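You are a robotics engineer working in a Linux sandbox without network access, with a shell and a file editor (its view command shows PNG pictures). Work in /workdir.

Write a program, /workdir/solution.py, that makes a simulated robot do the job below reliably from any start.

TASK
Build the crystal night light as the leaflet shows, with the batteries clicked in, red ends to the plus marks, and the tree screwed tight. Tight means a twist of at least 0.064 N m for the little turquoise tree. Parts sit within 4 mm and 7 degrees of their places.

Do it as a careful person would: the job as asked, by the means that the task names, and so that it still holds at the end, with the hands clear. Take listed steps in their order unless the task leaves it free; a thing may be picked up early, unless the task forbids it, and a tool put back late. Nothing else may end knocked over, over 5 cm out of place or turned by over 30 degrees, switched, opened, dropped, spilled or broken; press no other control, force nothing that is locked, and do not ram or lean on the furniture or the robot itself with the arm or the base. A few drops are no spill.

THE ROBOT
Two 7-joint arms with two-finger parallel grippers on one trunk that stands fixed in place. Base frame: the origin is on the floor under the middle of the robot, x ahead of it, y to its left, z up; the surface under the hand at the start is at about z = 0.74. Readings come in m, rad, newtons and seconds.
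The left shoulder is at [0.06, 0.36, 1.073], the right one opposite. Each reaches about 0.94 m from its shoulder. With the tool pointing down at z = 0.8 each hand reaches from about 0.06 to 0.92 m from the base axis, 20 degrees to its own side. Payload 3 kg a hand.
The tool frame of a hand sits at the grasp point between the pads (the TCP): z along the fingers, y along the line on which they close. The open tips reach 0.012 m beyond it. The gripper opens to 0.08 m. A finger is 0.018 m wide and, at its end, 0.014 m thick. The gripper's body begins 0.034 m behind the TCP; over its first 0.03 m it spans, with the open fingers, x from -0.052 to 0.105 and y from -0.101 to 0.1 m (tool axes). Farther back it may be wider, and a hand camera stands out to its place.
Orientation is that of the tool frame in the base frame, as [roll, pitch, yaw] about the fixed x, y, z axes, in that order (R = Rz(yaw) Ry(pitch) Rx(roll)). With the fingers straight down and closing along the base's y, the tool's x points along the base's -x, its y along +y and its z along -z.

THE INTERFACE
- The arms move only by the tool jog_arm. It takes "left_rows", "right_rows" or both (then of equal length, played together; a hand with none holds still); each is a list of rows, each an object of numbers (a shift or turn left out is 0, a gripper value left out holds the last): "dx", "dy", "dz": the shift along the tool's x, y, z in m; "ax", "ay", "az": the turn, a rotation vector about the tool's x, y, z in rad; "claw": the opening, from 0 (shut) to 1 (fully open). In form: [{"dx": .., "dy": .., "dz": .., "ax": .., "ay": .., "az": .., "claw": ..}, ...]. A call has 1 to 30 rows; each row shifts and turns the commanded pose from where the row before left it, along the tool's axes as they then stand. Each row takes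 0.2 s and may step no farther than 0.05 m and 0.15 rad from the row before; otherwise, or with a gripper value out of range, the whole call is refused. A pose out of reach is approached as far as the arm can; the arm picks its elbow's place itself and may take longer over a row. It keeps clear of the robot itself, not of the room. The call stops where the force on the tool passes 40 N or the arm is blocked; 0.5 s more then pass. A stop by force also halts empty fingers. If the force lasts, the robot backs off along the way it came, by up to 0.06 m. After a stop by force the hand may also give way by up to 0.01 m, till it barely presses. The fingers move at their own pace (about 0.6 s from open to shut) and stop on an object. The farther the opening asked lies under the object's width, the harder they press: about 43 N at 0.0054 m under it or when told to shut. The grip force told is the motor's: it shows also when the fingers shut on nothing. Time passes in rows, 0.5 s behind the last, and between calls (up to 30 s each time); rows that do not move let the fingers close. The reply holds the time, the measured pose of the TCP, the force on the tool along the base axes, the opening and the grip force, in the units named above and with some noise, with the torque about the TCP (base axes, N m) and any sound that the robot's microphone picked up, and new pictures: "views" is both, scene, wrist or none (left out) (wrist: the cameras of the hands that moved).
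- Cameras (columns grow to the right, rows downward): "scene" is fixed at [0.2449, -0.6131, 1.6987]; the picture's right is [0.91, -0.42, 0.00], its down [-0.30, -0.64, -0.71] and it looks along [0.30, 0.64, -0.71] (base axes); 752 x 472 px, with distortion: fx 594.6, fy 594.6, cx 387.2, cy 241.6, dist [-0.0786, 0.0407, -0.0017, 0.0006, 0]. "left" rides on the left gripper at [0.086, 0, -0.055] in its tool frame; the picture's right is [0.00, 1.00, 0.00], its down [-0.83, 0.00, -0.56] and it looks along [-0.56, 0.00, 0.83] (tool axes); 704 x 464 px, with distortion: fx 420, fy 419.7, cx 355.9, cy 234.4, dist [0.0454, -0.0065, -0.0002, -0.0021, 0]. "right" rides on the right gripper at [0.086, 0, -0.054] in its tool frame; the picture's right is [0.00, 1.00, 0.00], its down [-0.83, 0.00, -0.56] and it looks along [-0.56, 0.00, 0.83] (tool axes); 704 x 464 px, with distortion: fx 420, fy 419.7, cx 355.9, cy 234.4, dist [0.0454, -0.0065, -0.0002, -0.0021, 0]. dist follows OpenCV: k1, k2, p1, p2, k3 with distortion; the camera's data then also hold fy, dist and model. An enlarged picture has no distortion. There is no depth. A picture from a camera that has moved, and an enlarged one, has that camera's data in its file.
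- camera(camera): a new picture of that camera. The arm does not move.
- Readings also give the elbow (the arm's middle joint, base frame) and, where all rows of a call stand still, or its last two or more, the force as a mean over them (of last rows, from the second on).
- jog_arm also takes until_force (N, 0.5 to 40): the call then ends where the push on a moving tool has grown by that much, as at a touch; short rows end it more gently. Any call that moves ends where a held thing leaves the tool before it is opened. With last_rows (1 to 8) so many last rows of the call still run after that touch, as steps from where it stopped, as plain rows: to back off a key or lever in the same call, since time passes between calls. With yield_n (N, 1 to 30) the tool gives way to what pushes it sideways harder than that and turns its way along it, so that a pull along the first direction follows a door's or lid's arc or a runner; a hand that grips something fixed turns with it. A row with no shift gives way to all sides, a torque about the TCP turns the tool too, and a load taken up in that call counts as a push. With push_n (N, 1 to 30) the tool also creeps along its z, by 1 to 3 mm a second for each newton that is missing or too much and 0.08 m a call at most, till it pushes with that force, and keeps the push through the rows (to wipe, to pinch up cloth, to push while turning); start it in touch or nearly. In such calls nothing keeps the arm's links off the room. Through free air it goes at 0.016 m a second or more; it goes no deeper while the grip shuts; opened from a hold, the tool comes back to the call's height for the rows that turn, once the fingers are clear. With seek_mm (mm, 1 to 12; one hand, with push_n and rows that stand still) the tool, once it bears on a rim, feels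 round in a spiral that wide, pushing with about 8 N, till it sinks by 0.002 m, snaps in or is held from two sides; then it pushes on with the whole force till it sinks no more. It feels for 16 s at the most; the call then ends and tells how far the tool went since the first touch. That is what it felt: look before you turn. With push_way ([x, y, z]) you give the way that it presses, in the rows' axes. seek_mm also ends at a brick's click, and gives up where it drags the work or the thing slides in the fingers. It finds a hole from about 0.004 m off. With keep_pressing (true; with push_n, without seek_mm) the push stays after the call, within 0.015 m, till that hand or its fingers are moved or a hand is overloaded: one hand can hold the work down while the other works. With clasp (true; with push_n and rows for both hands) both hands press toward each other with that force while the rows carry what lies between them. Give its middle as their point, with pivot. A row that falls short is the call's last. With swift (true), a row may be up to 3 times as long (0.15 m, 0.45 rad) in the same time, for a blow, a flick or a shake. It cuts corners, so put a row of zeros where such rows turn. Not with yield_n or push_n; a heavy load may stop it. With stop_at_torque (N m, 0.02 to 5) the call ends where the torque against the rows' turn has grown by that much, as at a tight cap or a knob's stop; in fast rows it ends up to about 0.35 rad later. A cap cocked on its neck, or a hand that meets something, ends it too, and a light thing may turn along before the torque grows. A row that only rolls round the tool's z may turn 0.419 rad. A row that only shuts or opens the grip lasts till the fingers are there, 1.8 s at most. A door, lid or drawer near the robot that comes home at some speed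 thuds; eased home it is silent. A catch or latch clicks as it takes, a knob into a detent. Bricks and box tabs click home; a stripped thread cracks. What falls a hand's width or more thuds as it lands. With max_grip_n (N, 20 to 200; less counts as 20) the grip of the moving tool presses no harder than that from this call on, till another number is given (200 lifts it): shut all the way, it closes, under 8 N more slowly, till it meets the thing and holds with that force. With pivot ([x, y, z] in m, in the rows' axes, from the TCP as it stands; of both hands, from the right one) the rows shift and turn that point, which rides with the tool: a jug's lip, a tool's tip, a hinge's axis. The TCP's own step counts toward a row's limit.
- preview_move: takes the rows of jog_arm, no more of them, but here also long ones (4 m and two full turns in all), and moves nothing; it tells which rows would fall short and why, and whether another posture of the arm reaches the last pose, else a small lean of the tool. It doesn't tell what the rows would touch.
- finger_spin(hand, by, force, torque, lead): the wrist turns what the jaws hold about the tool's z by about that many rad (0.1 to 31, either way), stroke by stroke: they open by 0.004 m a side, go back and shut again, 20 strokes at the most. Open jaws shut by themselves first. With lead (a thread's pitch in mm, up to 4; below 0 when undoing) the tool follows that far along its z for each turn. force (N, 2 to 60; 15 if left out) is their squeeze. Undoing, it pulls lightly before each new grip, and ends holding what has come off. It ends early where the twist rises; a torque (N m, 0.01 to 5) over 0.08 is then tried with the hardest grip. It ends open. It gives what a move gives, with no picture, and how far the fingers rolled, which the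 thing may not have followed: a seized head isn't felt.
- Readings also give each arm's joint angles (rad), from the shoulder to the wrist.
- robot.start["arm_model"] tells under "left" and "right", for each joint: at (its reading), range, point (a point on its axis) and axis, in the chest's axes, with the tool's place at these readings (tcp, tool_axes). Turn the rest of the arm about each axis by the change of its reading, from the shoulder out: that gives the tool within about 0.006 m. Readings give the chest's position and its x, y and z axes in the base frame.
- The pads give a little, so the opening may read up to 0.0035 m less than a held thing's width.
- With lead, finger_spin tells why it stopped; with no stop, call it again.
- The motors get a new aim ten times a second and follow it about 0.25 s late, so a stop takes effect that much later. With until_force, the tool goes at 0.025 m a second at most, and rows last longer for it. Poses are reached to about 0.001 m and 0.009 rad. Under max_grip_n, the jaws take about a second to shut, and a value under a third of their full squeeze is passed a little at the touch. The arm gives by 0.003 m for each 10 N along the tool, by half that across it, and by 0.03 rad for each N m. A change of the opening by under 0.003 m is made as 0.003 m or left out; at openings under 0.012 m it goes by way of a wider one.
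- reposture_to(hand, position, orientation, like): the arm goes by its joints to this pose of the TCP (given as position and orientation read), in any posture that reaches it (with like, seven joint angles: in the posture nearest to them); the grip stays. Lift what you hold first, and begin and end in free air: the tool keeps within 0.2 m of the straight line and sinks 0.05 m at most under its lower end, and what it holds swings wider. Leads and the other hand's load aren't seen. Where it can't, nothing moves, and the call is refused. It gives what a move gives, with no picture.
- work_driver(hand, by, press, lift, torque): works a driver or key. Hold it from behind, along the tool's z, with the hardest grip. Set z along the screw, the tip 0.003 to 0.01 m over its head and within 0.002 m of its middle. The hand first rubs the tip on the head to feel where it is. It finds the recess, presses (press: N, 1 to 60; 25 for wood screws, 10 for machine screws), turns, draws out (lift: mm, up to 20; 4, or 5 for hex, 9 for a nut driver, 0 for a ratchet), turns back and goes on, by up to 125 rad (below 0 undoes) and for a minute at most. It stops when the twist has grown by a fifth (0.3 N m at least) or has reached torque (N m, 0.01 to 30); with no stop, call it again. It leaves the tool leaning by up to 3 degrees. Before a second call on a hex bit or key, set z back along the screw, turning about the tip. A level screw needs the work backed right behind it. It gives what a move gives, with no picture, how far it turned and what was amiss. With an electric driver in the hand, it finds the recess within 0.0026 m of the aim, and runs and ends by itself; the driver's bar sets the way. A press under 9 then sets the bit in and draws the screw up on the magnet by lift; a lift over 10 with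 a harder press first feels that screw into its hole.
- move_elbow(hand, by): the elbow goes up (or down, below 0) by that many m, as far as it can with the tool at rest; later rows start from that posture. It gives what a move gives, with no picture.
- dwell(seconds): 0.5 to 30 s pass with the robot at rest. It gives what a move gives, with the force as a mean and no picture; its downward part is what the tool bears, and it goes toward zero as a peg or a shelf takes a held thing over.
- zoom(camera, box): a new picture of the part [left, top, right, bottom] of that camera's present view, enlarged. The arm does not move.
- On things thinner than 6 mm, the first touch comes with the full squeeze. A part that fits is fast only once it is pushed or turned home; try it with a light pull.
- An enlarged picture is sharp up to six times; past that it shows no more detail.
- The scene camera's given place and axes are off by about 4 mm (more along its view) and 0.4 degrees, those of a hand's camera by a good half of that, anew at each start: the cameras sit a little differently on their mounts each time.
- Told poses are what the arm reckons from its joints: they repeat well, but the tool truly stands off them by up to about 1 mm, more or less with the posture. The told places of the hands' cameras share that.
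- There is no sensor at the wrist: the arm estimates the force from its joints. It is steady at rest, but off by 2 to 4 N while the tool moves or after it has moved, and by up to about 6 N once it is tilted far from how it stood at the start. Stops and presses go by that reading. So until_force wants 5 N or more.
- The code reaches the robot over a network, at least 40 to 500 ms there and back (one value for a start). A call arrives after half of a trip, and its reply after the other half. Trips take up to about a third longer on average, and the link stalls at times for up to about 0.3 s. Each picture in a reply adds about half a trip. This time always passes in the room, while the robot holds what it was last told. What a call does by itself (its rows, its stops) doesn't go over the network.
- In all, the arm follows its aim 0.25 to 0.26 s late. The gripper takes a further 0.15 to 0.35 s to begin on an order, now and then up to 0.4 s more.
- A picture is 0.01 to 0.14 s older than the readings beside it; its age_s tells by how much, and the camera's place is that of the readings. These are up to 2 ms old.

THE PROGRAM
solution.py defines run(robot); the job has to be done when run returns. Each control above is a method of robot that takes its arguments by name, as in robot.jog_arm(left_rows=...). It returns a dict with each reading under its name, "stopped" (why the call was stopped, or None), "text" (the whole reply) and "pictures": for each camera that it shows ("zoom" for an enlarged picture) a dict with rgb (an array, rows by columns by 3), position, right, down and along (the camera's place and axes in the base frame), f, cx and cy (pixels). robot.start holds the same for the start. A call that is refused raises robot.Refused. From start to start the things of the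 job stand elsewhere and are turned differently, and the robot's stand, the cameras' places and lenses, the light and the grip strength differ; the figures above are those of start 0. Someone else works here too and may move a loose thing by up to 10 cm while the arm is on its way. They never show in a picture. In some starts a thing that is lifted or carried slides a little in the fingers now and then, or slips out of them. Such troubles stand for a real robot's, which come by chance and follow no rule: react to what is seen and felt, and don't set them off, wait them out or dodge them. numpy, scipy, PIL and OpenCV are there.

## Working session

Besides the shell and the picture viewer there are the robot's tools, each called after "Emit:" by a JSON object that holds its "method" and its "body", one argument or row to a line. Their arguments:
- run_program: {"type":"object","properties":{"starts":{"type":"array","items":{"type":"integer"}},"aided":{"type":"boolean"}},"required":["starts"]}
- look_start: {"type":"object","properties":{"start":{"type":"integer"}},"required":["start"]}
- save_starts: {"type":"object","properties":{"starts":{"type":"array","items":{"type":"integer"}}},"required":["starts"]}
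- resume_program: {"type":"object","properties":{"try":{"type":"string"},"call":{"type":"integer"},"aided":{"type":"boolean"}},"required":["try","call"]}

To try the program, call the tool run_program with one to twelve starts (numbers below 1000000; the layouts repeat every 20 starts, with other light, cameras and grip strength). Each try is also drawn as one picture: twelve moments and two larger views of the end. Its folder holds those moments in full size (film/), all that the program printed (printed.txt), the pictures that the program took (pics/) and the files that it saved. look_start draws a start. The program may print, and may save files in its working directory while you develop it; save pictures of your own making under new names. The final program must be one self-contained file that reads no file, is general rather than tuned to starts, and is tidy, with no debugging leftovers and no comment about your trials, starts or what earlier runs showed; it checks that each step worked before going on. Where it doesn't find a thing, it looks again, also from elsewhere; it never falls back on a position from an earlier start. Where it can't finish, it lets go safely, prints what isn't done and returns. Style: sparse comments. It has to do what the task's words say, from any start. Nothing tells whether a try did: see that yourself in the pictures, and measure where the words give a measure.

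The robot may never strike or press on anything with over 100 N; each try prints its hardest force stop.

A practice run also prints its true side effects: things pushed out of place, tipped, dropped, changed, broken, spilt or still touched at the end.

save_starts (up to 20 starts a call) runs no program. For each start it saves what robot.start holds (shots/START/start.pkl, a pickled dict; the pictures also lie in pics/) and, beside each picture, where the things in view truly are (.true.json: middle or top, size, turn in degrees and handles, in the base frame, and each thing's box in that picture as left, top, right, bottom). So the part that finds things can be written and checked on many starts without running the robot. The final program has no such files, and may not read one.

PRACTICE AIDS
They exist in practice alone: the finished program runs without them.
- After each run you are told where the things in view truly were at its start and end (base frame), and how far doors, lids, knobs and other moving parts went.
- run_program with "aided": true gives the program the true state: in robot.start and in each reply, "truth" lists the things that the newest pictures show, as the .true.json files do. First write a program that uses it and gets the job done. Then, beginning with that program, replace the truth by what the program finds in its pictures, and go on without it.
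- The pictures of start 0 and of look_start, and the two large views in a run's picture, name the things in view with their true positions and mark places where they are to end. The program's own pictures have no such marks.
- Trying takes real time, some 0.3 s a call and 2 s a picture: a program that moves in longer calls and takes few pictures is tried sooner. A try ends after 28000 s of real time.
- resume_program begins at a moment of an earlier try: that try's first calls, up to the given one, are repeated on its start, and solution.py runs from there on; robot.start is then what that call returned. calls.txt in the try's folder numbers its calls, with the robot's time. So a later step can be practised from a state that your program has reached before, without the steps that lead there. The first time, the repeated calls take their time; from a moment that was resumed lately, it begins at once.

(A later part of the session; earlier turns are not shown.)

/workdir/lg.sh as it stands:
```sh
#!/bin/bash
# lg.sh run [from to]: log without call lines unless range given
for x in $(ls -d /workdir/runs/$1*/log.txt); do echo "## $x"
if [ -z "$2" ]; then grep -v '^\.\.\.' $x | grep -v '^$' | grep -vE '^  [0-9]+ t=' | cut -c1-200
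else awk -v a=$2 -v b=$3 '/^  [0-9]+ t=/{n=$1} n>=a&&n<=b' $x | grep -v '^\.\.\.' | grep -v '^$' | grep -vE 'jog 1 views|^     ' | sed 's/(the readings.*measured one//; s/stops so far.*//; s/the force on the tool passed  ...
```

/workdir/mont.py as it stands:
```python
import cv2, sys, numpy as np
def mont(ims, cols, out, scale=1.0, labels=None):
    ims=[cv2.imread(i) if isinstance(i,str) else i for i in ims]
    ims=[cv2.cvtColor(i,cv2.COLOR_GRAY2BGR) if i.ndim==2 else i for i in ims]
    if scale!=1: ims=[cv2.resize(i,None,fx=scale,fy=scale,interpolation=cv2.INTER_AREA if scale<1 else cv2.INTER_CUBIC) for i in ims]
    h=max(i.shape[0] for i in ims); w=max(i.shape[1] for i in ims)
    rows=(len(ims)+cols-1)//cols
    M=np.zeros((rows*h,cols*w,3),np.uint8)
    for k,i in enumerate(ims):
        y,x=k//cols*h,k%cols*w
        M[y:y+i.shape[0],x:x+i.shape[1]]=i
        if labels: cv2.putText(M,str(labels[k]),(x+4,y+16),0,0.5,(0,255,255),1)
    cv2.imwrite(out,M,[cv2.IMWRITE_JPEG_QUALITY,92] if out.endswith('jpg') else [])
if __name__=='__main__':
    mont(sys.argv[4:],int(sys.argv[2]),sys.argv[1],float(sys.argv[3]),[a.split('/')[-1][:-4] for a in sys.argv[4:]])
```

Emit:
{"method": "run_program", "body": {
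  "starts": [22,26,27,33,34,35],
  "aided": true
}}

```text
start 22: the program ran to its end; ended at 957 s after 499 calls; force stops 2, the hardest at 40 N; side effects: none; picture: runs/022_start22/film.png
truly, at the start (base frame, m): weighted lamp base middle [0.458, 0.256, 0.764], turned -88.0 degrees; green lamp board middle [0.337, 0.516, 0.746], turned -153.0 degrees; lamp cover middle [0.284, 0.378, 0.775], turned -178.0 degrees; rose quartz crystal middle [0.351, 0.188, 0.759], turned -12.0 degrees; rose quartz crystal middle [0.455, 0.38, 0.759], turned 56.0 degrees; rose quartz crystal middle [0.466, -0.015, 0.759], turned -149.0 degrees; rose quartz crystal middle [0.395, 0.41, 0.759], turned -178.0 degrees; clear case middle [0.518, 0.485, 0.822], turned 105.0 degrees; blue battery middle [0.247, 0.255, 0.747], turned -21.0 degrees; blue battery middle [0.267, 0.187, 0.747], turned 61.0 degrees; blue battery middle [0.456, 0.028, 0.747], turned 23.0 degrees; little turquoise tree middle [0.347, 0.02, 0.761], turned 95.0 degrees; crystal block middle [0.456, 0.1, 0.748], turned -90.0 degrees; green sign middle [0.531, -0.165, 0.779], turned -90.0 degrees; leaflet middle [0.687, 0.149, 0.873], turned -85.0 degrees; stand shelf middle [0.462, -0.165, 0.758], turned -90.0 degrees
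truly, at the end (base frame, m): weighted lamp base middle [0.503, 0.243, 0.764], turned -90.0 degrees; lamp cover middle [0.502, 0.243, 0.793], turned 90.0 degrees; rose quartz crystal middle [0.47, 0.21, 0.818], turned 31.0 degrees; rose quartz crystal middle [0.469, 0.276, 0.818], turned 90.0 degrees; rose quartz crystal middle [0.535, 0.211, 0.818], turned -150.0 degrees; rose quartz crystal middle [0.535, 0.276, 0.818], turned 151.0 degrees; clear case middle [0.502, 0.244, 0.84], turned 90.0 degrees; little turquoise tree middle [0.502, 0.243, 0.855], turned 18.0 degrees; stepped side middle [0.433, -0.551, 0.85], turned -90.0 degrees; stepped side middle [0.433, -0.599, 0.85], turned -90.0 degrees; walnut stand base middle [0.433, -0.4, 0.749], turned -90.0 degrees; slotted block middle [0.434, -0.575, 0.75], turned -90.0 degrees; purple amethyst tree middle [0.401, -0.665, 0.772], turned -90.0 degrees; leaflet middle [0.706, 0.149, 0.873], turned -87.0 degrees; orange carnelian tree middle [0.321, -0.665, 0.772], turned -90.0 degrees; crystal block middle [0.456, 0.1, 0.748], turned -90.0 degrees
30 Setback: the views of the base disagree
108 Setback: the hand was stopped: stopped in row 3 (left hand): the force on the tool passed its limit at 40 N (the readings are from after the stop); the commanded pose is now the measured one
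122 Setback: the hand was stopped: stopped in row 3 (left hand): the force on the tool passed its limit at 40 N (the readings are from after the stop); the commanded pose is now the measured one
156 Setback: the arm refused a move: it found no way there; nothing moved

start 26: the program ran to its end; ended at 850 s after 492 calls; force stops 0; side effects: none; picture: runs/022_start26/film.png
truly, at the start (base frame, m): weighted lamp base middle [0.47, 0.161, 0.764], turned 118.0 degrees; green lamp board middle [0.304, 0.365, 0.746], turned 163.0 degrees; lamp cover middle [0.446, 0.402, 0.775], turned -168.0 degrees; rose quartz crystal middle [0.251, 0.073, 0.759], turned -144.0 degrees; rose quartz crystal middle [0.287, 0.252, 0.759], turned -90.0 degrees; rose quartz crystal middle [0.427, -0.09, 0.759], turned 46.0 degrees; rose quartz crystal middle [0.548, 0.012, 0.747], turned -14.0 degrees; clear case middle [0.668, 0.43, 0.822], turned 84.0 degrees; blue battery middle [0.241, -0.092, 0.747], turned -85.0 degrees; blue battery middle [0.498, -0.098, 0.747], turned 69.0 degrees; blue battery middle [0.279, 0.361, 0.749], turned 86.0 degrees; little turquoise tree middle [0.325, 0.151, 0.761], turned 101.0 degrees; green sign middle [0.531, -0.265, 0.779], turned -90.0 degrees; leaflet middle [0.72, -0.43, 0.873], turned -90.0 degrees; stand shelf middle [0.462, -0.265, 0.758], turned -90.0 degrees; shelf rest middle [0.411, -0.265, 0.754], turned -90.0 degrees
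truly, at the end (base frame, m): weighted lamp base middle [0.47, 0.162, 0.764], turned 118.0 degrees; lamp cover middle [0.471, 0.162, 0.793], turned 118.0 degrees; rose quartz crystal middle [0.457, 0.117, 0.818], turned -123.0 degrees; rose quartz crystal middle [0.427, 0.175, 0.818], turned -63.0 degrees; rose quartz crystal middle [0.516, 0.148, 0.818], turned 58.0 degrees; rose quartz crystal middle [0.485, 0.206, 0.818], turned 57.0 degrees; clear case middle [0.668, 0.43, 0.822], turned 84.0 degrees; little turquoise tree middle [0.325, 0.151, 0.761], turned 101.0 degrees; stepped side middle [0.433, -0.651, 0.85], turned -90.0 degrees; walnut stand base middle [0.433, -0.5, 0.749], turned -90.0 degrees; stepped side middle [0.433, -0.699, 0.85], turned -90.0 degrees; leaflet middle [0.755, 0.134, 0.873], turned -82.0 degrees; crystal block middle [0.471, -0.002, 0.748], turned -95.0 degrees; stand shelf middle [0.384, -0.265, 0.758], turned -90.0 degrees; slotted block middle [0.434, -0.675, 0.75], turned -90.0 degrees; stand shelf middle [0.306, -0.265, 0.758], turned -90.0 degrees
157 Setback: the board is not where it was
336 Setback: the cover is not where it was
354 Setback: the cover is not where it was
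372 Setback: the cover is not where it was
390 Setback: the hand was stopped: stopped in row 3 (left hand): the arm was blocked; the commanded pose is now the measured one
409 Setback: the cover is not where it was
460 Setback: the hand cannot get at the tree
470 Setback: the hand cannot get at the tree
480 Setback: the hand cannot get at the tree
490 Setback: the hand cannot get at the tree

start 27: the program ran to its end; ended at 2181 s after 937 calls; force stops 1, the hardest at 48 N; side effects: none; picture: runs/022_start27/film.png
truly, at the start (base frame, m): weighted lamp base middle [0.369, 0.263, 0.764], turned 81.0 degrees; green lamp board middle [0.298, 0.421, 0.746], turned -100.0 degrees; lamp cover middle [0.428, 0.459, 0.775], turned 5.0 degrees; rose quartz crystal middle [0.587, 0.294, 0.759], turned -75.0 degrees; rose quartz crystal middle [0.486, 0.275, 0.759], turned -97.0 degrees; rose quartz crystal middle [0.51, 0.014, 0.759], turned 71.0 degrees; rose quartz crystal middle [0.471, 0.016, 0.759], turned -79.0 degrees; clear case middle [0.664, 0.484, 0.822], turned 171.0 degrees; blue battery middle [0.365, 0.076, 0.747], turned 152.0 degrees; blue battery middle [0.484, 0.217, 0.747], turned 115.0 degrees; blue battery middle [0.317, 0.397, 0.749], turned -98.0 degrees; little turquoise tree middle [0.557, 0.156, 0.761], turned 123.0 degrees; leaflet middle [0.742, 0.181, 0.873], turned -97.0 degrees; green sign middle [0.531, -0.165, 0.779], turned -90.0 degrees; crystal block middle [0.456, 0.1, 0.748], turned -90.0 degrees; stand shelf middle [0.462, -0.165, 0.758], turned -90.0 degrees
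truly, at the end (base frame, m): weighted lamp base middle [0.371, 0.263, 0.764], turned 81.0 degrees; lamp cover middle [0.371, 0.263, 0.796], turned -9.0 degrees; rose quartz crystal middle [0.343, 0.3, 0.82], turned -128.0 degrees; rose quartz crystal middle [0.333, 0.235, 0.819], turned -67.0 degrees; rose quartz crystal middle [0.408, 0.29, 0.821], turned 111.0 degrees; rose quartz crystal middle [0.398, 0.225, 0.82], turned -69.0 degrees; clear case middle [0.372, 0.264, 0.84], turned 171.0 degrees; little turquoise tree middle [0.37, 0.262, 0.857], turned -101.0 degrees; stepped side middle [0.433, -0.551, 0.85], turned -90.0 degrees; stepped side middle [0.433, -0.599, 0.85], turned -90.0 degrees; walnut stand base middle [0.433, -0.4, 0.749], turned -90.0 degrees; slotted block middle [0.434, -0.575, 0.75], turned -90.0 degrees; purple amethyst tree middle [0.401, -0.665, 0.772], turned -90.0 degrees; orange carnelian tree middle [0.321, -0.665, 0.772], turned -90.0 degrees; leaflet middle [0.736, 0.164, 0.873], turned -95.0 degrees; crystal block middle [0.456, 0.1, 0.748], turned -90.0 degrees
272 Setback: the crystal does not go in
413 Setback: the hand was stopped: stopped in row 2 (left hand): the held thing left the tool; the commanded pose is now the measured one
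513 Setback: the tree is not where it was
784 Setback: the arm was stopped: stopped (left hand): the held thing left the tool; the commanded pose is now the measured one
898 Setback: the arm was stopped: stopped (left hand): the held thing left the tool; the commanded pose is now the measured one

start 33: the program ran to its end; ended at 804 s after 394 calls; force stops 0; side effects: none; picture: runs/022_start33/film.png
truly, at the start (base frame, m): weighted lamp base middle [0.583, 0.19, 0.764], turned -86.0 degrees; green lamp board middle [0.452, 0.375, 0.746], turned -71.0 degrees; lamp cover middle [0.6, 0.397, 0.775], turned -38.0 degrees; rose quartz crystal middle [0.48, 0.175, 0.759], turned 84.0 degrees; rose quartz crystal middle [0.711, 0.086, 0.759], turned 19.0 degrees; rose quartz crystal middle [0.475, -0.041, 0.759], turned 157.0 degrees; rose quartz crystal middle [0.68, 0.004, 0.759], turned -53.0 degrees; clear case middle [0.807, 0.429, 0.822], turned 155.0 degrees; blue battery middle [0.44, 0.094, 0.747], turned -73.0 degrees; blue battery middle [0.407, -0.101, 0.747], turned -7.0 degrees; blue battery middle [0.445, 0.333, 0.749], turned -40.0 degrees; little turquoise tree middle [0.666, -0.097, 0.761], turned 11.0 degrees; green sign middle [0.681, -0.265, 0.779], turned -90.0 degrees; stand shelf middle [0.612, -0.265, 0.758], turned -90.0 degrees; stand shelf middle [0.534, -0.265, 0.758], turned -90.0 degrees; shelf rest middle [0.561, -0.265, 0.754], turned -90.0 degrees
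truly, at the end (base frame, m): weighted lamp base middle [0.583, 0.188, 0.764], turned -86.0 degrees; lamp cover middle [0.583, 0.188, 0.793], turned -86.0 degrees; rose quartz crystal middle [0.548, 0.218, 0.818], turned 64.0 degrees; rose quartz crystal middle [0.619, 0.158, 0.818], turned 4.0 degrees; rose quartz crystal middle [0.552, 0.153, 0.818], turned -177.0 degrees; rose quartz crystal middle [0.613, 0.224, 0.818], turned 4.0 degrees; clear case middle [0.582, 0.188, 0.84], turned 94.0 degrees; little turquoise tree middle [0.583, 0.188, 0.855], turned 101.0 degrees; leaflet middle [0.877, 0.095, 0.873], turned -100.0 degrees; crystal block middle [0.606, 0.0, 0.748], turned -90.0 degrees; stepped side middle [0.583, -0.651, 0.85], turned -90.0 degrees; walnut stand base middle [0.583, -0.5, 0.749], turned -90.0 degrees; stand shelf middle [0.456, -0.265, 0.758], turned -90.0 degrees; battery rest middle [0.476, 0.025, 0.748], turned -90.0 degrees; stepped side middle [0.583, -0.699, 0.85], turned -90.0 degrees; stand shelf middle [0.534, -0.265, 0.758], turned -90.0 degrees

start 34: the program ran to its end; ended at 856 s after 379 calls; force stops 0; side effects: none; picture: runs/022_start34/film.png
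truly, at the start (base frame, m): weighted lamp base middle [0.561, 0.213, 0.764], turned -10.0 degrees; green lamp board middle [0.393, 0.286, 0.746], turned -8.0 degrees; lamp cover middle [0.53, 0.443, 0.775], turned 128.0 degrees; rose quartz crystal middle [0.513, 0.332, 0.759], turned -148.0 degrees; rose quartz crystal middle [0.666, 0.103, 0.759], turned 14.0 degrees; rose quartz crystal middle [0.357, 0.212, 0.759], turned -150.0 degrees; rose quartz crystal middle [0.517, 0.097, 0.759], turned 108.0 degrees; clear case middle [0.748, 0.401, 0.822], turned -21.0 degrees; blue battery middle [0.383, 0.282, 0.76], turned 52.0 degrees; blue battery middle [0.364, -0.064, 0.747], turned -6.0 degrees; blue battery middle [0.416, 0.111, 0.747], turned 159.0 degrees; little turquoise tree middle [0.561, -0.092, 0.761], turned 95.0 degrees; crystal block middle [0.556, 0.0, 0.748], turned -90.0 degrees; battery rest middle [0.426, 0.025, 0.748], turned -90.0 degrees; stand shelf middle [0.484, -0.265, 0.758], turned -90.0 degrees; stand shelf middle [0.406, -0.265, 0.758], turned -90.0 degrees
truly, at the end (base frame, m): weighted lamp base middle [0.562, 0.213, 0.764], turned -11.0 degrees; lamp cover middle [0.562, 0.212, 0.793], turned 80.0 degrees; rose quartz crystal middle [0.536, 0.251, 0.818], turned -130.0 degrees; rose quartz crystal middle [0.589, 0.174, 0.818], turned -11.0 degrees; rose quartz crystal middle [0.601, 0.239, 0.818], turned -130.0 degrees; rose quartz crystal middle [0.524, 0.186, 0.818], turned 109.0 degrees; clear case middle [0.563, 0.213, 0.84], turned -10.0 degrees; little turquoise tree middle [0.562, 0.212, 0.855], turned 41.0 degrees; leaflet middle [0.822, 0.076, 0.873], turned -100.0 degrees; stepped side middle [0.533, -0.651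, 0.85], turned -90.0 degrees; walnut stand base middle [0.533, -0.5, 0.749], turned -90.0 degrees; stepped side middle [0.533, -0.699, 0.85], turned -90.0 degrees; crystal block middle [0.556, 0.0, 0.748], turned -90.0 degrees; stand shelf middle [0.406, -0.265, 0.758], turned -90.0 degrees; stand shelf middle [0.484, -0.265, 0.758], turned -90.0 degrees; battery rest middle [0.426, 0.025, 0.748], turned -90.0 degrees

start 35: the program ran to its end; ended at 764 s after 396 calls; force stops 0; side effects: none; picture: runs/022_start35/film.png
truly, at the start (base frame, m): weighted lamp base middle [0.538, 0.169, 0.764], turned -97.0 degrees; green lamp board middle [0.34, 0.225, 0.746], turned 94.0 degrees; lamp cover middle [0.409, 0.361, 0.775], turned -63.0 degrees; rose quartz crystal middle [0.411, 0.142, 0.759], turned 140.0 degrees; rose quartz crystal middle [0.409, 0.2, 0.759], turned -9.0 degrees; rose quartz crystal middle [0.374, 0.149, 0.759], turned 76.0 degrees; rose quartz crystal middle [0.453, -0.106, 0.759], turned 25.0 degrees; clear case middle [0.683, 0.419, 0.822], turned 12.0 degrees; blue battery middle [0.295, 0.108, 0.747], turned -118.0 degrees; blue battery middle [0.556, -0.087, 0.747], turned 27.0 degrees; blue battery middle [0.291, 0.013, 0.747], turned 121.0 degrees; little turquoise tree middle [0.34, -0.07, 0.761], turned 48.0 degrees; green sign middle [0.581, -0.265, 0.779], turned -90.0 degrees; stand shelf middle [0.512, -0.265, 0.758], turned -90.0 degrees; shelf rest middle [0.461, -0.265, 0.754], turned -90.0 degrees; stand shelf middle [0.434, -0.265, 0.758], turned -90.0 degrees
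truly, at the end (base frame, m): weighted lamp base middle [0.539, 0.168, 0.764], turned -100.0 degrees; lamp cover middle [0.539, 0.168, 0.793], turned -100.0 degrees; rose quartz crystal middle [0.502, 0.141, 0.818], turned 172.0 degrees; rose quartz crystal middle [0.513, 0.206, 0.818], turned -69.0 degrees; rose quartz crystal middle [0.577, 0.195, 0.818], turned 111.0 degrees; rose quartz crystal middle [0.566, 0.131, 0.818], turned 51.0 degrees; clear case middle [0.54, 0.167, 0.84], turned -9.0 degrees; little turquoise tree middle [0.539, 0.168, 0.855], turned 105.0 degrees; stepped side middle [0.483, -0.651, 0.85], turned -90.0 degrees; walnut stand base middle [0.483, -0.5, 0.749], turned -90.0 degrees; stepped side middle [0.483, -0.699, 0.85], turned -90.0 degrees; leaflet middle [0.795, 0.102, 0.873], turned -86.0 degrees; crystal block middle [0.506, 0.0, 0.748], turned -90.0 degrees; stand shelf middle [0.356, -0.265, 0.758], turned -90.0 degrees; stand shelf middle [0.434, -0.265, 0.758], turned -90.0 degrees; slotted block middle [0.484, -0.675, 0.75], turned -90.0 degrees
```

```bash
cd /workdir; python sm.py 022_start2 | sed 's/ dq[0-9.]*@[0-9]*//g' | cut -c1-210
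```

```text
## 022_start22
W-20
[30] calibration [-0.15 0.25 -1.72 0.44 -0.49 1.15 -0.22 -0.22 0. 0. 0. -5.83] [0.04 0.02 0.02 0.02]
Setback: the views of the base disagree
[58] calibration [ 0.39 -0.4 -1.2 0.53 1.53 -0.14 -0.82 -0.73 0. 0. 0. 0.13] [0.57 0.91 0.75 0.92]
60 battery c4.4 l20 w14 h5.7 <snap> h1.5 S0.88/0.5
90 battery c6.3 l10 w14 !!40N@108
Setback: the hand was stopped: stopped in row 3 (left hand): the force on the tool passed its limit at 40 N (the readings are from after the stop); the commanded pose is now the measured one !!40N@122
Setback: the hand was stopped: stopped in row 3 (left hand): the force on the tool passed its limit at 40 N (the readings are from after the stop); the commanded pose is now the measured one h15.8 seek <snap> h
147 battery c7.7 l14 w14
[150] reposture_to REFUSED it found no way there; nothing moved
[152] reposture_to REFUSED it found no way there; nothing moved
[154] reposture_to REFUSED it found no way there; nothing moved
[156] reposture_to REFUSED it found no way there; nothing moved
Setback: the arm refused a move: it found no way there; nothing moved
169 battery c8.4 l22 w14 h4.7 <snap> h-0.5 S0.86/1.6
200 board c2.4 l0 w17 h-0.4 h-0.5 S0.96/0.8
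234 cover c3.8 l20 w24 h0.0 h-0.4 S0.98/0.3
262 crystal c0.9 l0 w14 h-0.3 h-0.3 S0.85/0.3
289 crystal c1.8 l0 w14
294 crystal c1.9 l0 w14 h-0.1 h-0.1 S0.88/1.0
322 crystal c1.9 l0 w14 h7.7 seek h-0.6 S0.88/0.6
355 case c0.5 l0 w23
379 crystal c3.1 l0 w16
384 crystal c3.1 l0 w16 h0.7 h0.6 S0.86/1.2
412 tree c3.9 l32 w50 insp0.57 load0.79/1.7/3
438 tree c0.8 l0 w50 h3.2 h3.2 spin17.628 spin1.117T S0.71/2.2
471 case c0.8 l0 w23 h-0.3 h-0.4 S0.85/0.1
[499] END due None
## 022_start26
dq0.22@4
[27] calibration [-0.02 -2.28 -1.54 -0.11 -0.69 -1.92 1.19 2.44 0. 0. 0. 1.33] [0.81 0.93 0.86 0.9 ]
29 battery c1.7 l0 w14 h4.7 <snap> h-0.5 S0.89/0.2
57 battery c3.0 l0 w14 h4.9 <snap> h-0.4 S0.88/0.5
90 battery c13.9 l20 w14
120 battery c3.3 l0 w14 h5.5 <snap> h0.4 S0.88/1.5
152 board c3.6 l10 w17 insp0.01
Setback: the board is not where it was W-8 LEANT@158
170 board c3.7 l20 w17 h-0.2 h-0.3 S0.92/0.7
200 cover c1.1 l0 w24 h0.1 h-0.6 S0.99/1.1
228 crystal c0.9 l0 w14 h0.1 h0.1 S0.88/0.8
255 crystal c1.6 l0 w14
260 crystal c1.6 l0 w14 h-0.1 h-0.1 S0.88/0.5
287 crystal c3.1 l20 w14 h0.6 h0.6 S0.89/0.4
318 crystal c7.0 l24 w16 load0.6/1.3/1 car0.06
Setback: the cover is not where it was load0.63/2.1/2 car0.05
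Setback: the cover is not where it was car0.53 load0.63/1.4/1 car0.05
Setback: the cover is not where it was LEANT@388 car0.47 LEANT@390
Setback: the hand was stopped: stopped in row 3 (left hand): the arm was blocked; the commanded pose is now the measured one load0.58/3.4/5 car0.05
Setback: the cover is not where it was load0.91/3.8/4
430 crystal c6.3 l40 w16 load0.92/1.1/4 h-0.2 h-0.3 S0.91/0.3
Setback: the hand cannot get at the tree
Setback: the hand cannot get at the tree
Setback: the hand cannot get at the tree
Setback: the hand cannot get at the tree
[492] END due tree
## 022_start27
dq0.18@4
[32] calibration [-0.83 -1.42 1.74 -3.33 -3.44 1.29 -2.04 -1.07 0. 0. 0. -1.91] [0.8 0.92 0.92 0.79]
34 battery c2.4 l0 w14 h4.1 <snap> h-0.8 S0.92/0.1
63 battery c5.5 l0 w14 h3.3 <snap> h-1.6 S0.91/1.3
94 battery c8.7 l10 w14 h4.4 <snap> h-0.5 S0.89/1.2
128 board c4.6 l10 w25
133 board c3.8 l10 w25 h6.0 seek h1.4 S0.64/2.6
166 cover c2.0 l10 w24 h2.1 h1.4 S0.77/1.5
194 crystal c1.6 l0 w14 h10.4 seek h10.2 h10.2 seek h0.5 S0.85/3.9
233 crystal c1.7 l0 w14
237 crystal c1.7 l0 w14 h12.7 h12.5 h12.9
Setback: the crystal does not go in
295 crystal c1.8 l0 w14
301 crystal c1.9 l0 w14 car0.49 car0.54 h12.8 car0.48 car0.54 h13.0 car0.51 h3.7 h3.5 S0.85/2.1
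343 crystal c2.6 l10 w14 h2.4 h2.1 S0.89/3.7
374 crystal c2.9 l20 w14
377 crystal c3.0 l20 w14 h2.6 h1.7 S0.82/1.9
403 tree c5.9 l24 w50 insp0.55 insp0.59
Setback: the hand was stopped: stopped in row 2 (left hand): the held thing left the tool; the commanded pose is now the measured one
424 tree c0.9 l0 w25 insp0.56 insp0.59
448 tree c0.7 l0 w25
[466] reposture_to REFUSED it found no way there; nothing moved
482 tree c1.1 l0 w25 insp0.55 insp0.58
509 tree c1.7 l10 w25 insp0.0
Setback: the tree is not where it was
524 tree c3.2 l20 w25
553 tree c1.8 l10 w25 insp0.58 insp0.59 !!48N@562
581 tree c1.6 l10 w25 insp0.54 insp0.56 insp0.56
609 tree c1.6 l0 w25
643 tree c1.0 l0 w25 insp0.59 load0.69/0.3/1
668 tree c1.0 l0 w25 insp0.56 insp0.58
693 tree c1.0 l0 w25
718 tree c1.0 l0 w25 insp0.59 insp0.55
743 tree c1.0 l0 w25 insp0.57 insp0.59 insp0.59
768 tree c1.1 l0 w25 insp0.58
Setback: the arm was stopped: stopped (left hand): the held thing left the tool; the commanded pose is now the measured one
797 tree c5.4 l55 w25 insp0.54 insp0.55
824 tree c5.3 l24 w50
852 tree c2.3 l0 w50 h4.0 h3.9 spin18.605T S0.75/2.6
886 case c2.0 l0 w23 <thud>
Setback: the arm was stopped: stopped (left hand): the held thing left the tool; the commanded pose is now the measured one
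909 case c2.2 l0 w23 load0.88/0.5/6 h47.6 seek h-1.3 S0.87/1.8
[937] END due None
```

```bash
cd /workdir && W=210 ./lg.sh 022_start22 102 110 | sed 's/F=/F/'; W=210 ./lg.sh 022_start22 119 160 | grep -v "^  1[2-9][0-9] t=.* jog . until" | sed 's/F=\[[^]]*\]//'
```

```text
## /workdir/runs/022_start22/log.txt
  102 t=189.5 jog 2  p=[458.6  29.1 794.7] F[ 2.2 -0.5 -0.2] w=13.2 g=44    
[103] load battery 0.92 [-1.31 -0.04  1.16  0.01 -0.39 -0.3 ] 
  104 t=192.7 rep 0  p=[495.6 101.7 809.1] F[ 0.7 -3.8  0.5] w=13.2 g=44  q=0.47,0.41,0.05,2.26,0.07,0.63,0.11 way=0.75  
  105 t=194.6 rep 0  p=[521.8 183.  824.7] F[ 1.9 -0.9  0.3] w=13.2 g=44  q=0.36,0.36,0.02,2.27,-0.08,0.70,-0.65 way=0.76  
  106 t=196.2 rep 0  p=[533.3 240.2 818.4] F[ 1.5 -1.3  0.4] w=13.2 g=44  q=0.29,0.37,-0.01,2.27,-0.19,0.72,-1.16 way=0.50  
[107] load battery 0.92 [ 0.51  0.03 -0.64  0.    1.79 -0.14] 
[107] carrier 0.86 [-0.22  0.45  0.    0.    0.   -0.12]
  108 t=198.6 jog 3  p=[532.9 239.6 808.4] F[ 0.2 -1.2  0.8] w=13.2 g=44   row 3: LIMIT 40 N  
Setback: the hand was stopped: stopped in row 3 (left hand): LIMIT 40 N 
  109 t=200.7 jog 7  p=[532.4 239.6 846.6] F[ 2.3 -1.8 -0.1] w=13.2 g=44    
  110 t=202.3 rep 0  p=[ 505.5  360.3 1026.7] F[ 1.  -1.4  0.9] w=13.2 g=44  q=0.18,-0.08,-0.13,2.24,-0.13,1.28,-0.68 way=0.52  
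## /workdir/runs/022_start22/log.txt
  119 t=220.4 rep 0  p=[510.8 181.7 987.2]  w=13.2 g=44  q=0.16,0.09,0.26,2.14,-0.13,1.23,-0.20 way=0.77  
  120 t=222.3 rep 0  p=[533.  239.  817.9]  w=13.2 g=44  q=-0.27,0.43,0.52,2.26,-0.46,0.77,-0.98 way=0.78  
[121] load battery 0.92 [-0.04  0.01  0.02  0.01 -0.   -0.03] 
[121] carrier 0.85 [-0.46  0.2   0.    0.    0.   -0.15]
  122 t=224.9 jog 3  p=[534.  238.4 803.7]  w=13.2 g=44   row 3: LIMIT 40 N  
Setback: the hand was stopped: stopped in row 3 (left hand): LIMIT 40 N 
  123 t=227.0 jog 7  p=[534.4 238.8 841.6]  w=13.2 g=44    
  124 t=229.4 rep 0  p=[ 409.9  394.8 1136.7]  w=13.2 g=44  q=-0.08,-0.39,0.00,2.26,-0.03,1.66,-0.08 way=0.94  
  126 t=232.3 rep 0  p=[ 588.6  435.  1142.8]  w=13.2 g=44  q=-0.10,0.10,-0.02,1.71,-0.03,1.61,-0.13 way=0.55  
  128 t=235.1 rep 0  p=[ 549.6  113.2 1136.5]  w=13.2 g=44  q=0.39,0.20,0.02,1.60,0.15,1.69,0.40 way=0.52  
  130 t=237.8 rep 0  p=[ 409.7   55.1 1136.4]  w=13.2 g=44  q=0.49,-0.10,0.13,1.98,0.23,1.58,0.58 way=0.38  
  132 t=245.6 rep 0  p=[ 468.4   77.3 1008.7]  w=13.2 g=44  q=0.64,0.10,-0.13,2.08,0.27,1.30,-0.13 way=0.71  
  133 t=247.5 rep 0  p=[505.3 139.3 889.2]  w=13.2 g=44  q=0.88,0.31,-0.47,2.17,0.33,1.03,-0.84 way=0.71  
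  134 t=249.3 rep 0  p=[533.3 239.5 817.5]  w=13.2 g=44  q=1.06,0.51,-0.75,2.27,0.38,0.74,-1.57 way=0.73  
[135] load battery 0.92 [ 0.02 -0.01 -0.04  0.01  0.09  0.02] 
[135] carrier 0.87 [-0.18  0.36  0.    0.    0.   -0.11]
  136 t=251.7 jog 3  p=[533.1 239.4 800.2]  w=13.2 g=44    
[137] load battery 0.93 [ 0.12 -0.03 -0.15  0.    0.42  0.12] 
[137] carrier 0.86 [ 0.14  0.06  0.    0.    0.   -0.01]
[139] height [-0.42 -0.09 15.81]
  140 t=259.8 jog 12 push_=14 seek_=3 p=[533.5 239.3 779.6]  w=13.2 g=44   row 12: it sank and bears again, or is held from two sides; the commanded pose is now the measured one the left tool 
[140] height [ 0.08 -0.09  0.01]
  141 t=261.3 jog 2  p=[534.  239.3 779.6]  w=18.0 g=0    
  142 t=263.2 jog 6  p=[534.7 237.7 799.2]  w=18.2 g=0    
  143 t=264.5 jog 3  p=[538.4 234.5 839.6]  w=18.2 g=0    
[144] seated battery 0.9 [ -0.03  -0.23   0.    -0.03 -10.     0.21]
  145 t=267.6 rep 0  p=[516.6 232.2 965.9]  w=18.2 g=0  q=0.57,0.15,-0.35,2.13,0.18,1.27,-0.69 way=0.83  
  146 t=269.6 rep 0  p=[ 461.2  295.3 1150.6]  w=18.2 g=0  q=0.21,-0.15,-0.08,2.00,0.05,1.78,0.13 way=0.82  
[147] glance False res 0.42/1
[147] == take battery 7.7 [247.22 254.37 747.16] lean 14 0.0143 0.0303
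  148 t=273.6 rep 0  p=[ 438.8   41.2 1026.5]  w=18.2 g=0  q=0.76,-0.04,-0.30,2.31,0.86,1.15,0.55 way=0.81  
  149 t=275.6 rep 0  p=[367.6  28.5 877.5]  w=18.2 g=0  q=1.45,0.08,-0.65,2.61,1.68,0.51,0.97 way=0.81  
[150] reposture_to REFUSED it found no way there; nothing moved
  151 t=277.2 rep 0  p=[309.2 122.6 821.8]  w=18.2 g=0  q=1.76,0.14,-0.81,2.76,2.08,0.19,1.18 way=0.40  
[152] reposture_to REFUSED it found no way there; nothing moved
  153 t=278.6 rep 0  p=[274.9 184.4 813.3]  w=18.2 g=0  q=1.90,0.16,-0.87,2.84,2.29,0.02,1.25 way=0.21  
[154] reposture_to REFUSED it found no way there; nothing moved
  155 t=279.9 rep 0  p=[256.5 216.9 813.5]  w=18.2 g=0  q=1.96,0.18,-0.91,2.86,2.44,-0.06,1.25 way=0.15  
[156] reposture_to REFUSED it found no way there; nothing moved
Setback: the arm refused a move: it found no way there; nothing moved
  157 t=282.2 jog 10  p=[252.8 217.6 852.7]  w=18.2 g=0    left hand out of reach, approached as far as the arm can: row 7 (row 7: joint 1, 5 at its end (1 is at the shoulder); short by 0.003 
  158 t=284.5 rep 0  p=[442.7  -8.7 955.4]  w=18.2 g=0  q=2.04,0.12,-1.23,2.44,2.00,0.35,0.60 way=0.85  
  159 t=286.6 rep 0  p=[ 432.  -122.5 1027.3]  w=18.2 g=0  q=1.32,0.20,-0.59,2.08,1.14,0.99,0.61 way=0.87  
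  160 t=288.6 rep 0  p=[ 458.2  -15.1 1069.5]  w=18.2 g=0  q=0.61,0.26,0.04,1.71,0.30,1.60,0.59 way=0.84  
```

```bash
cd /workdir && ls runs/022_start22/ov_1[0-3]*; python mont.py tmp/m.jpg 3 0.7 $(ls runs/022_start22/ov_10[0-9]* runs/022_start22/ov_12[0-9]* | tail -6)
```

```text
runs/022_start22/ov_103_18.jpg
runs/022_start22/ov_107_19.jpg
runs/022_start22/ov_121_20.jpg
runs/022_start22/ov_135_21.jpg
runs/022_start22/ov_137_22.jpg
```

View /workdir/tmp/m.jpg

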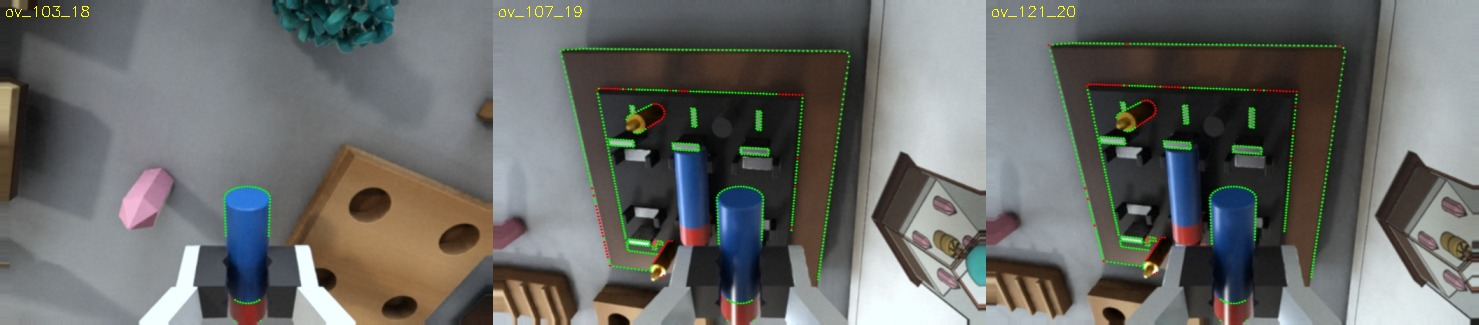

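```bash
cd /workdir && grep -n "^  139 \|^  138 \|^  140 \|^  108 " runs/022_start22/log.txt | cut -c1-420; grep -n "^\[90\]\|^\[9[0-9]\]" runs/022_start22/log.txt | cut -c1-200; sed -n '/^\[58\] calib/,/^  59/p' runs/022_start22/log.txt | cut -c1-160
```

```text
146:  108 t=198.6 jog 3  p=[532.9 239.6 808.4] F=[ 0.2 -1.2  0.8] w=13.2 g=44   row 3: the force on the tool passed its limit at 40 N (the readings are from after the stop); the commanded pose is now the measured one stops so far: 1, the hardest at 40 N
214:  138 t=254.1 jog 3 until=7 p=[532.8 239.3 796.1] F=[ 0.7 -0.9  0. ] w=13.2 g=44    stops so far: 2, the hardest at 40 N
215:  139 t=255.4 jog 2 until=7 p=[533.  239.3 795.4] F=[ 0.4 -0.7  2.1] w=13.2 g=44   row 2: touch stops so far: 2, the hardest at 40 N
217:  140 t=259.8 jog 12 push_=14 seek_=3 p=[533.5 239.3 779.6] F=[ 2.  -2.9  1.6] w=13.2 g=44   row 12: it sank and bears again, or is held from two sides; the commanded pose is now the measured one the left tool went since the first touch: [-0.0005, -0.0001, -0.0055] heard: snap stops so far: 2, the hardest at 40 N
122:[90] glance False
123:[90] == take battery 6.3 [456.    28.24 747.16] lean 10 0.0143 0.0193
128:[94] inspect battery False [0.72] [-0.81 -0.85  0.   -0.    0.    0.63]
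132:[97] inspect battery False [0.8] [-0.21 -0.3  -0.    0.   -0.   -0.37]
[58] calibration [ 0.39 -0.4  -1.2   0.53  1.53 -0.14 -0.82 -0.73  0.    0.    0.    0.13] [0.57 0.91 0.75 0.92]
     leaflet m=0.61 [ 716.7 -328.9  854. ] yaw -0.1 lean 20.0 
     stand m=0.76 [ 406.5 -163.7  772. ] yaw -0.1 lean 0.0 
     block m=0.80 [456.1  99.8 748.5] yaw -0.1 lean 0.0 err [ 0.1 -0.2  0.5] yaw -90.0 tilt 0
     rest m=0.45 [326.  125.1 748. ] yaw -0.1 lean 0.0 err [-0.   0.1  0. ] yaw -90.0 tilt 0
     cover m=0.81 [284.5 377.7 775.2] yaw 2.3 lean 0.0 err [ 0.5 -0.3  0.2] yaw -178.0 tilt 0
     case m=0.81 [518.2 484.6 822. ] yaw 15.0 lean 0.0 err [ 0.2 -0.4  0. ] yaw 105.0 tilt 0
     board m=0.76 [337.8 515.2 745.9] yaw -153.1 lean 0.0 err [ 0.8 -0.8 -0.1] yaw -153.0 tilt 0
     tree m=0.78 [347.5  21.  760.9] yaw -12.8 lean 75.3 err [ 0.5  1.  -0.1] yaw 95.0 tilt 76
     battery m=0.87 [267.4 187.1 747.2] yaw 60.3 lean 90.0 err [0.4 0.1 0.2] yaw 61.0 tilt 0
     battery m=0.85 [247.5 255.  747.2] yaw -20.8 lean 90.0 err [ 0.5 -0.   0.2] yaw -21.0 tilt 100
     battery m=0.82 [456.   28.2 747.2] yaw 21.9 lean 90.0 err [0.  0.2 0.2] yaw 23.0 tilt 0
     crystal m=0.83 [455.7 379.9 758.8] yaw 32.9 lean 0.0 err [ 0.7 -0.1 -0.2] yaw 56.0 tilt 0
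     crystal m=0.81 [465.4 -14.7 758.8] yaw 16.1 lean 0.0 err [-0.6  0.3 -0.2] yaw -149.0 tilt 0
     crystal m=0.79 [351.5 187.7 758.8] yaw 19.1 lean 0.0 err [ 0.5 -0.3 -0.2] yaw -12.0 tilt 0
     crystal m=0.65 [394.9 410.2 758.8] yaw 30.1 lean 0.0 err [-0.1  0.2 -0.2] yaw -178.0 tilt 0
     base m=0.74 [501.6 243.4 764. ] yaw -90.1 lean 0.0 err [-0.4 -0.6  0. ] yaw -90.0 tilt 0
  59 t=117.1 rep 0  p=[ 460.7  295.1 1150.7] F=[ 0.1 -0.1  1.7] w=79.9 g=0  q=0.15,-0.16,-0.02,2.00,0.06,1.78,0.13 way=0.71  
```

```bash
cd /workdir && W=230 ./lg.sh 022_start26 151 160 | sed 's/F=\[[^]]*\]//'; W=230 ./lg.sh 022_start26 330 337 | sed 's/F=\[[^]]*\]//';  W=260 ./lg.sh 022_start26 386 391 | sed 's/F=\[[^]]*\]//'; ls runs/022_start26/ov_15* runs/022_start26/ov_3[23]* runs/022_start26/ov_38*; python mont.py tmp/m.jpg 3 0.7 $(ls runs/022_start26/ov_157* runs/022_start26/ov_33[3-6]* | tail -3) runs/022_start26/film/*{04,09,10}*
```

```text
## /workdir/runs/022_start26/log.txt
  151 t=265.1 rep 0  p=[ 459.8  196.1 1151.1]  w=18.4 g=0  q=0.26,-0.09,0.05,1.93,0.15,1.77,0.31 way=0.91  
[152] glance False
[152] == take board 3.6 [303.28 366.1  745.9 ] lean 10 0.017 0.033
  153 t=268.4 rep 0  p=[ 490.1  108.2 1052.1]  w=18.4 g=0 dq=0.17 q=0.52,-0.07,-0.22,2.27,0.82,1.18,-0.52 way=0.82  
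  154 t=270.3 rep 0  p=[488.8 187.1 921.9]  w=18.4 g=0  q=1.06,-0.05,-0.77,2.62,1.47,0.58,-1.33 way=0.82  
  155 t=272.2 rep 0  p=[296.8 368.3 816.1]  w=18.4 g=0  q=1.42,-0.02,-1.13,2.96,2.10,-0.02,-2.11 way=0.78  
  156 t=273.7 jog 2  p=[296.4 368.  816.9]  w=33.3 g=0    
[157] inspect board False [0.01 0.01] [-0.84 -0.61  0.    0.    0.   -2.46]
Setback: the board is not where it was
  158 t=277.6 jog 10  p=[293.  370.  855.3]  w=33.3 g=0  WALL=-8  row 8: the arm was blocked (forearm on something outside); the commanded pose is now the measured one the left forearm leant on something, up to 3
  159 t=279.7 rep 0  p=[511.9 251.  963.6]  w=33.3 g=0  q=0.86,-0.20,-0.63,2.65,1.56,0.34,-1.53 way=0.87  
  160 t=281.7 rep 0  p=[ 510.1  151.8 1040.9]  w=33.3 g=0  q=0.58,-0.14,-0.33,2.38,0.84,0.97,-0.64 way=0.89  
## /workdir/runs/022_start26/log.txt
  330 t=557.2 rep 0  p=[518.2  44.4 895.4]  w=14.6 g=39  q=0.35,0.47,0.10,1.91,0.55,1.21,-0.44 way=0.71  
  331 t=559.1 rep 0  p=[505.8  76.5 900.1]  w=14.6 g=39  q=0.12,0.35,0.20,2.17,1.00,1.10,-1.22 way=0.77  
  332 t=561.0 rep 0  p=[499.8 135.1 896.1]  w=14.6 g=39  q=0.03,0.23,0.16,2.44,1.48,1.03,-2.00 way=0.78  
  333 t=563.0 rep 0  p=[480.1 214.2 864.8]  w=14.6 g=39  q=-0.14,0.18,0.21,2.67,1.97,0.97,-2.85 way=0.85  
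[334] load crystal 0.91 [-0.41 -0.02  0.33  0.02 -0.17  0.07] 
[334] carrier 0.6 [ 0.82 -3.57  0.    0.    0.   -0.06]
  335 t=565.4 jog 4  p=[481.6 211.2 838.1]  w=14.6 g=39    
[336] load crystal 0.6 [-1.23  0.    0.27 -0.02  1.38 -0.05] (0.012, np.float64(0.4537856055185257))
[336] carrier 0.06 [ 1.33 -0.97  0.    0.    0.   -1.45]
Setback: the cover is not where it was
  337 t=568.8 jog 8  p=[481.5 211.4 879.9]  w=14.6 g=39    
## /workdir/runs/022_start26/log.txt
  386 t=659.9 rep 0  p=[510.1  46.6 948.8]  w=14.6 g=39  q=0.44,0.63,0.07,1.50,0.24,1.79,-1.11 way=0.91  
  387 t=662.0 rep 0  p=[510.3 128.8 901.7]  w=14.6 g=39  q=0.32,0.71,0.06,1.53,0.21,1.87,-2.04 way=0.93  
  388 t=664.1 rep 0  p=[495.2 207.2 863.3]  w=14.6 g=38  q=0.17,0.78,0.08,1.58,0.16,1.93,-2.95 way=0.91  the left wrist leant on something, up to 6 N 
[389] load crystal 0.89 [ 1.62 -0.02 -0.6  -0.04 -0.92  0.05] 
[389] carrier 0.47 [-3.49 -1.23  0.    0.    0.    0.49]
  390 t=666.2 jog 4  p=[493.2 206.6 856. ]  w=14.6 g=39   row 3: the arm was blocked; the commanded pose is now the measured one the left wrist leant on something, up to 15 N 
Setback: the hand was stopped: stopped in row 3 (left hand): the arm was blocked; the commanded pose is now the measured one
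  391 t=668.4 jog 8  p=[494.  207.  898.3]  w=14.6 g=39    
runs/022_start26/ov_152_31.jpg
runs/022_start26/ov_157_32.jpg
runs/022_start26/ov_321_70.jpg
runs/022_start26/ov_323_71.jpg
runs/022_start26/ov_329_72.jpg
runs/022_start26/ov_334_73.jpg
runs/022_start26/ov_336_74.jpg
runs/022_start26/ov_389_79.jpg
```

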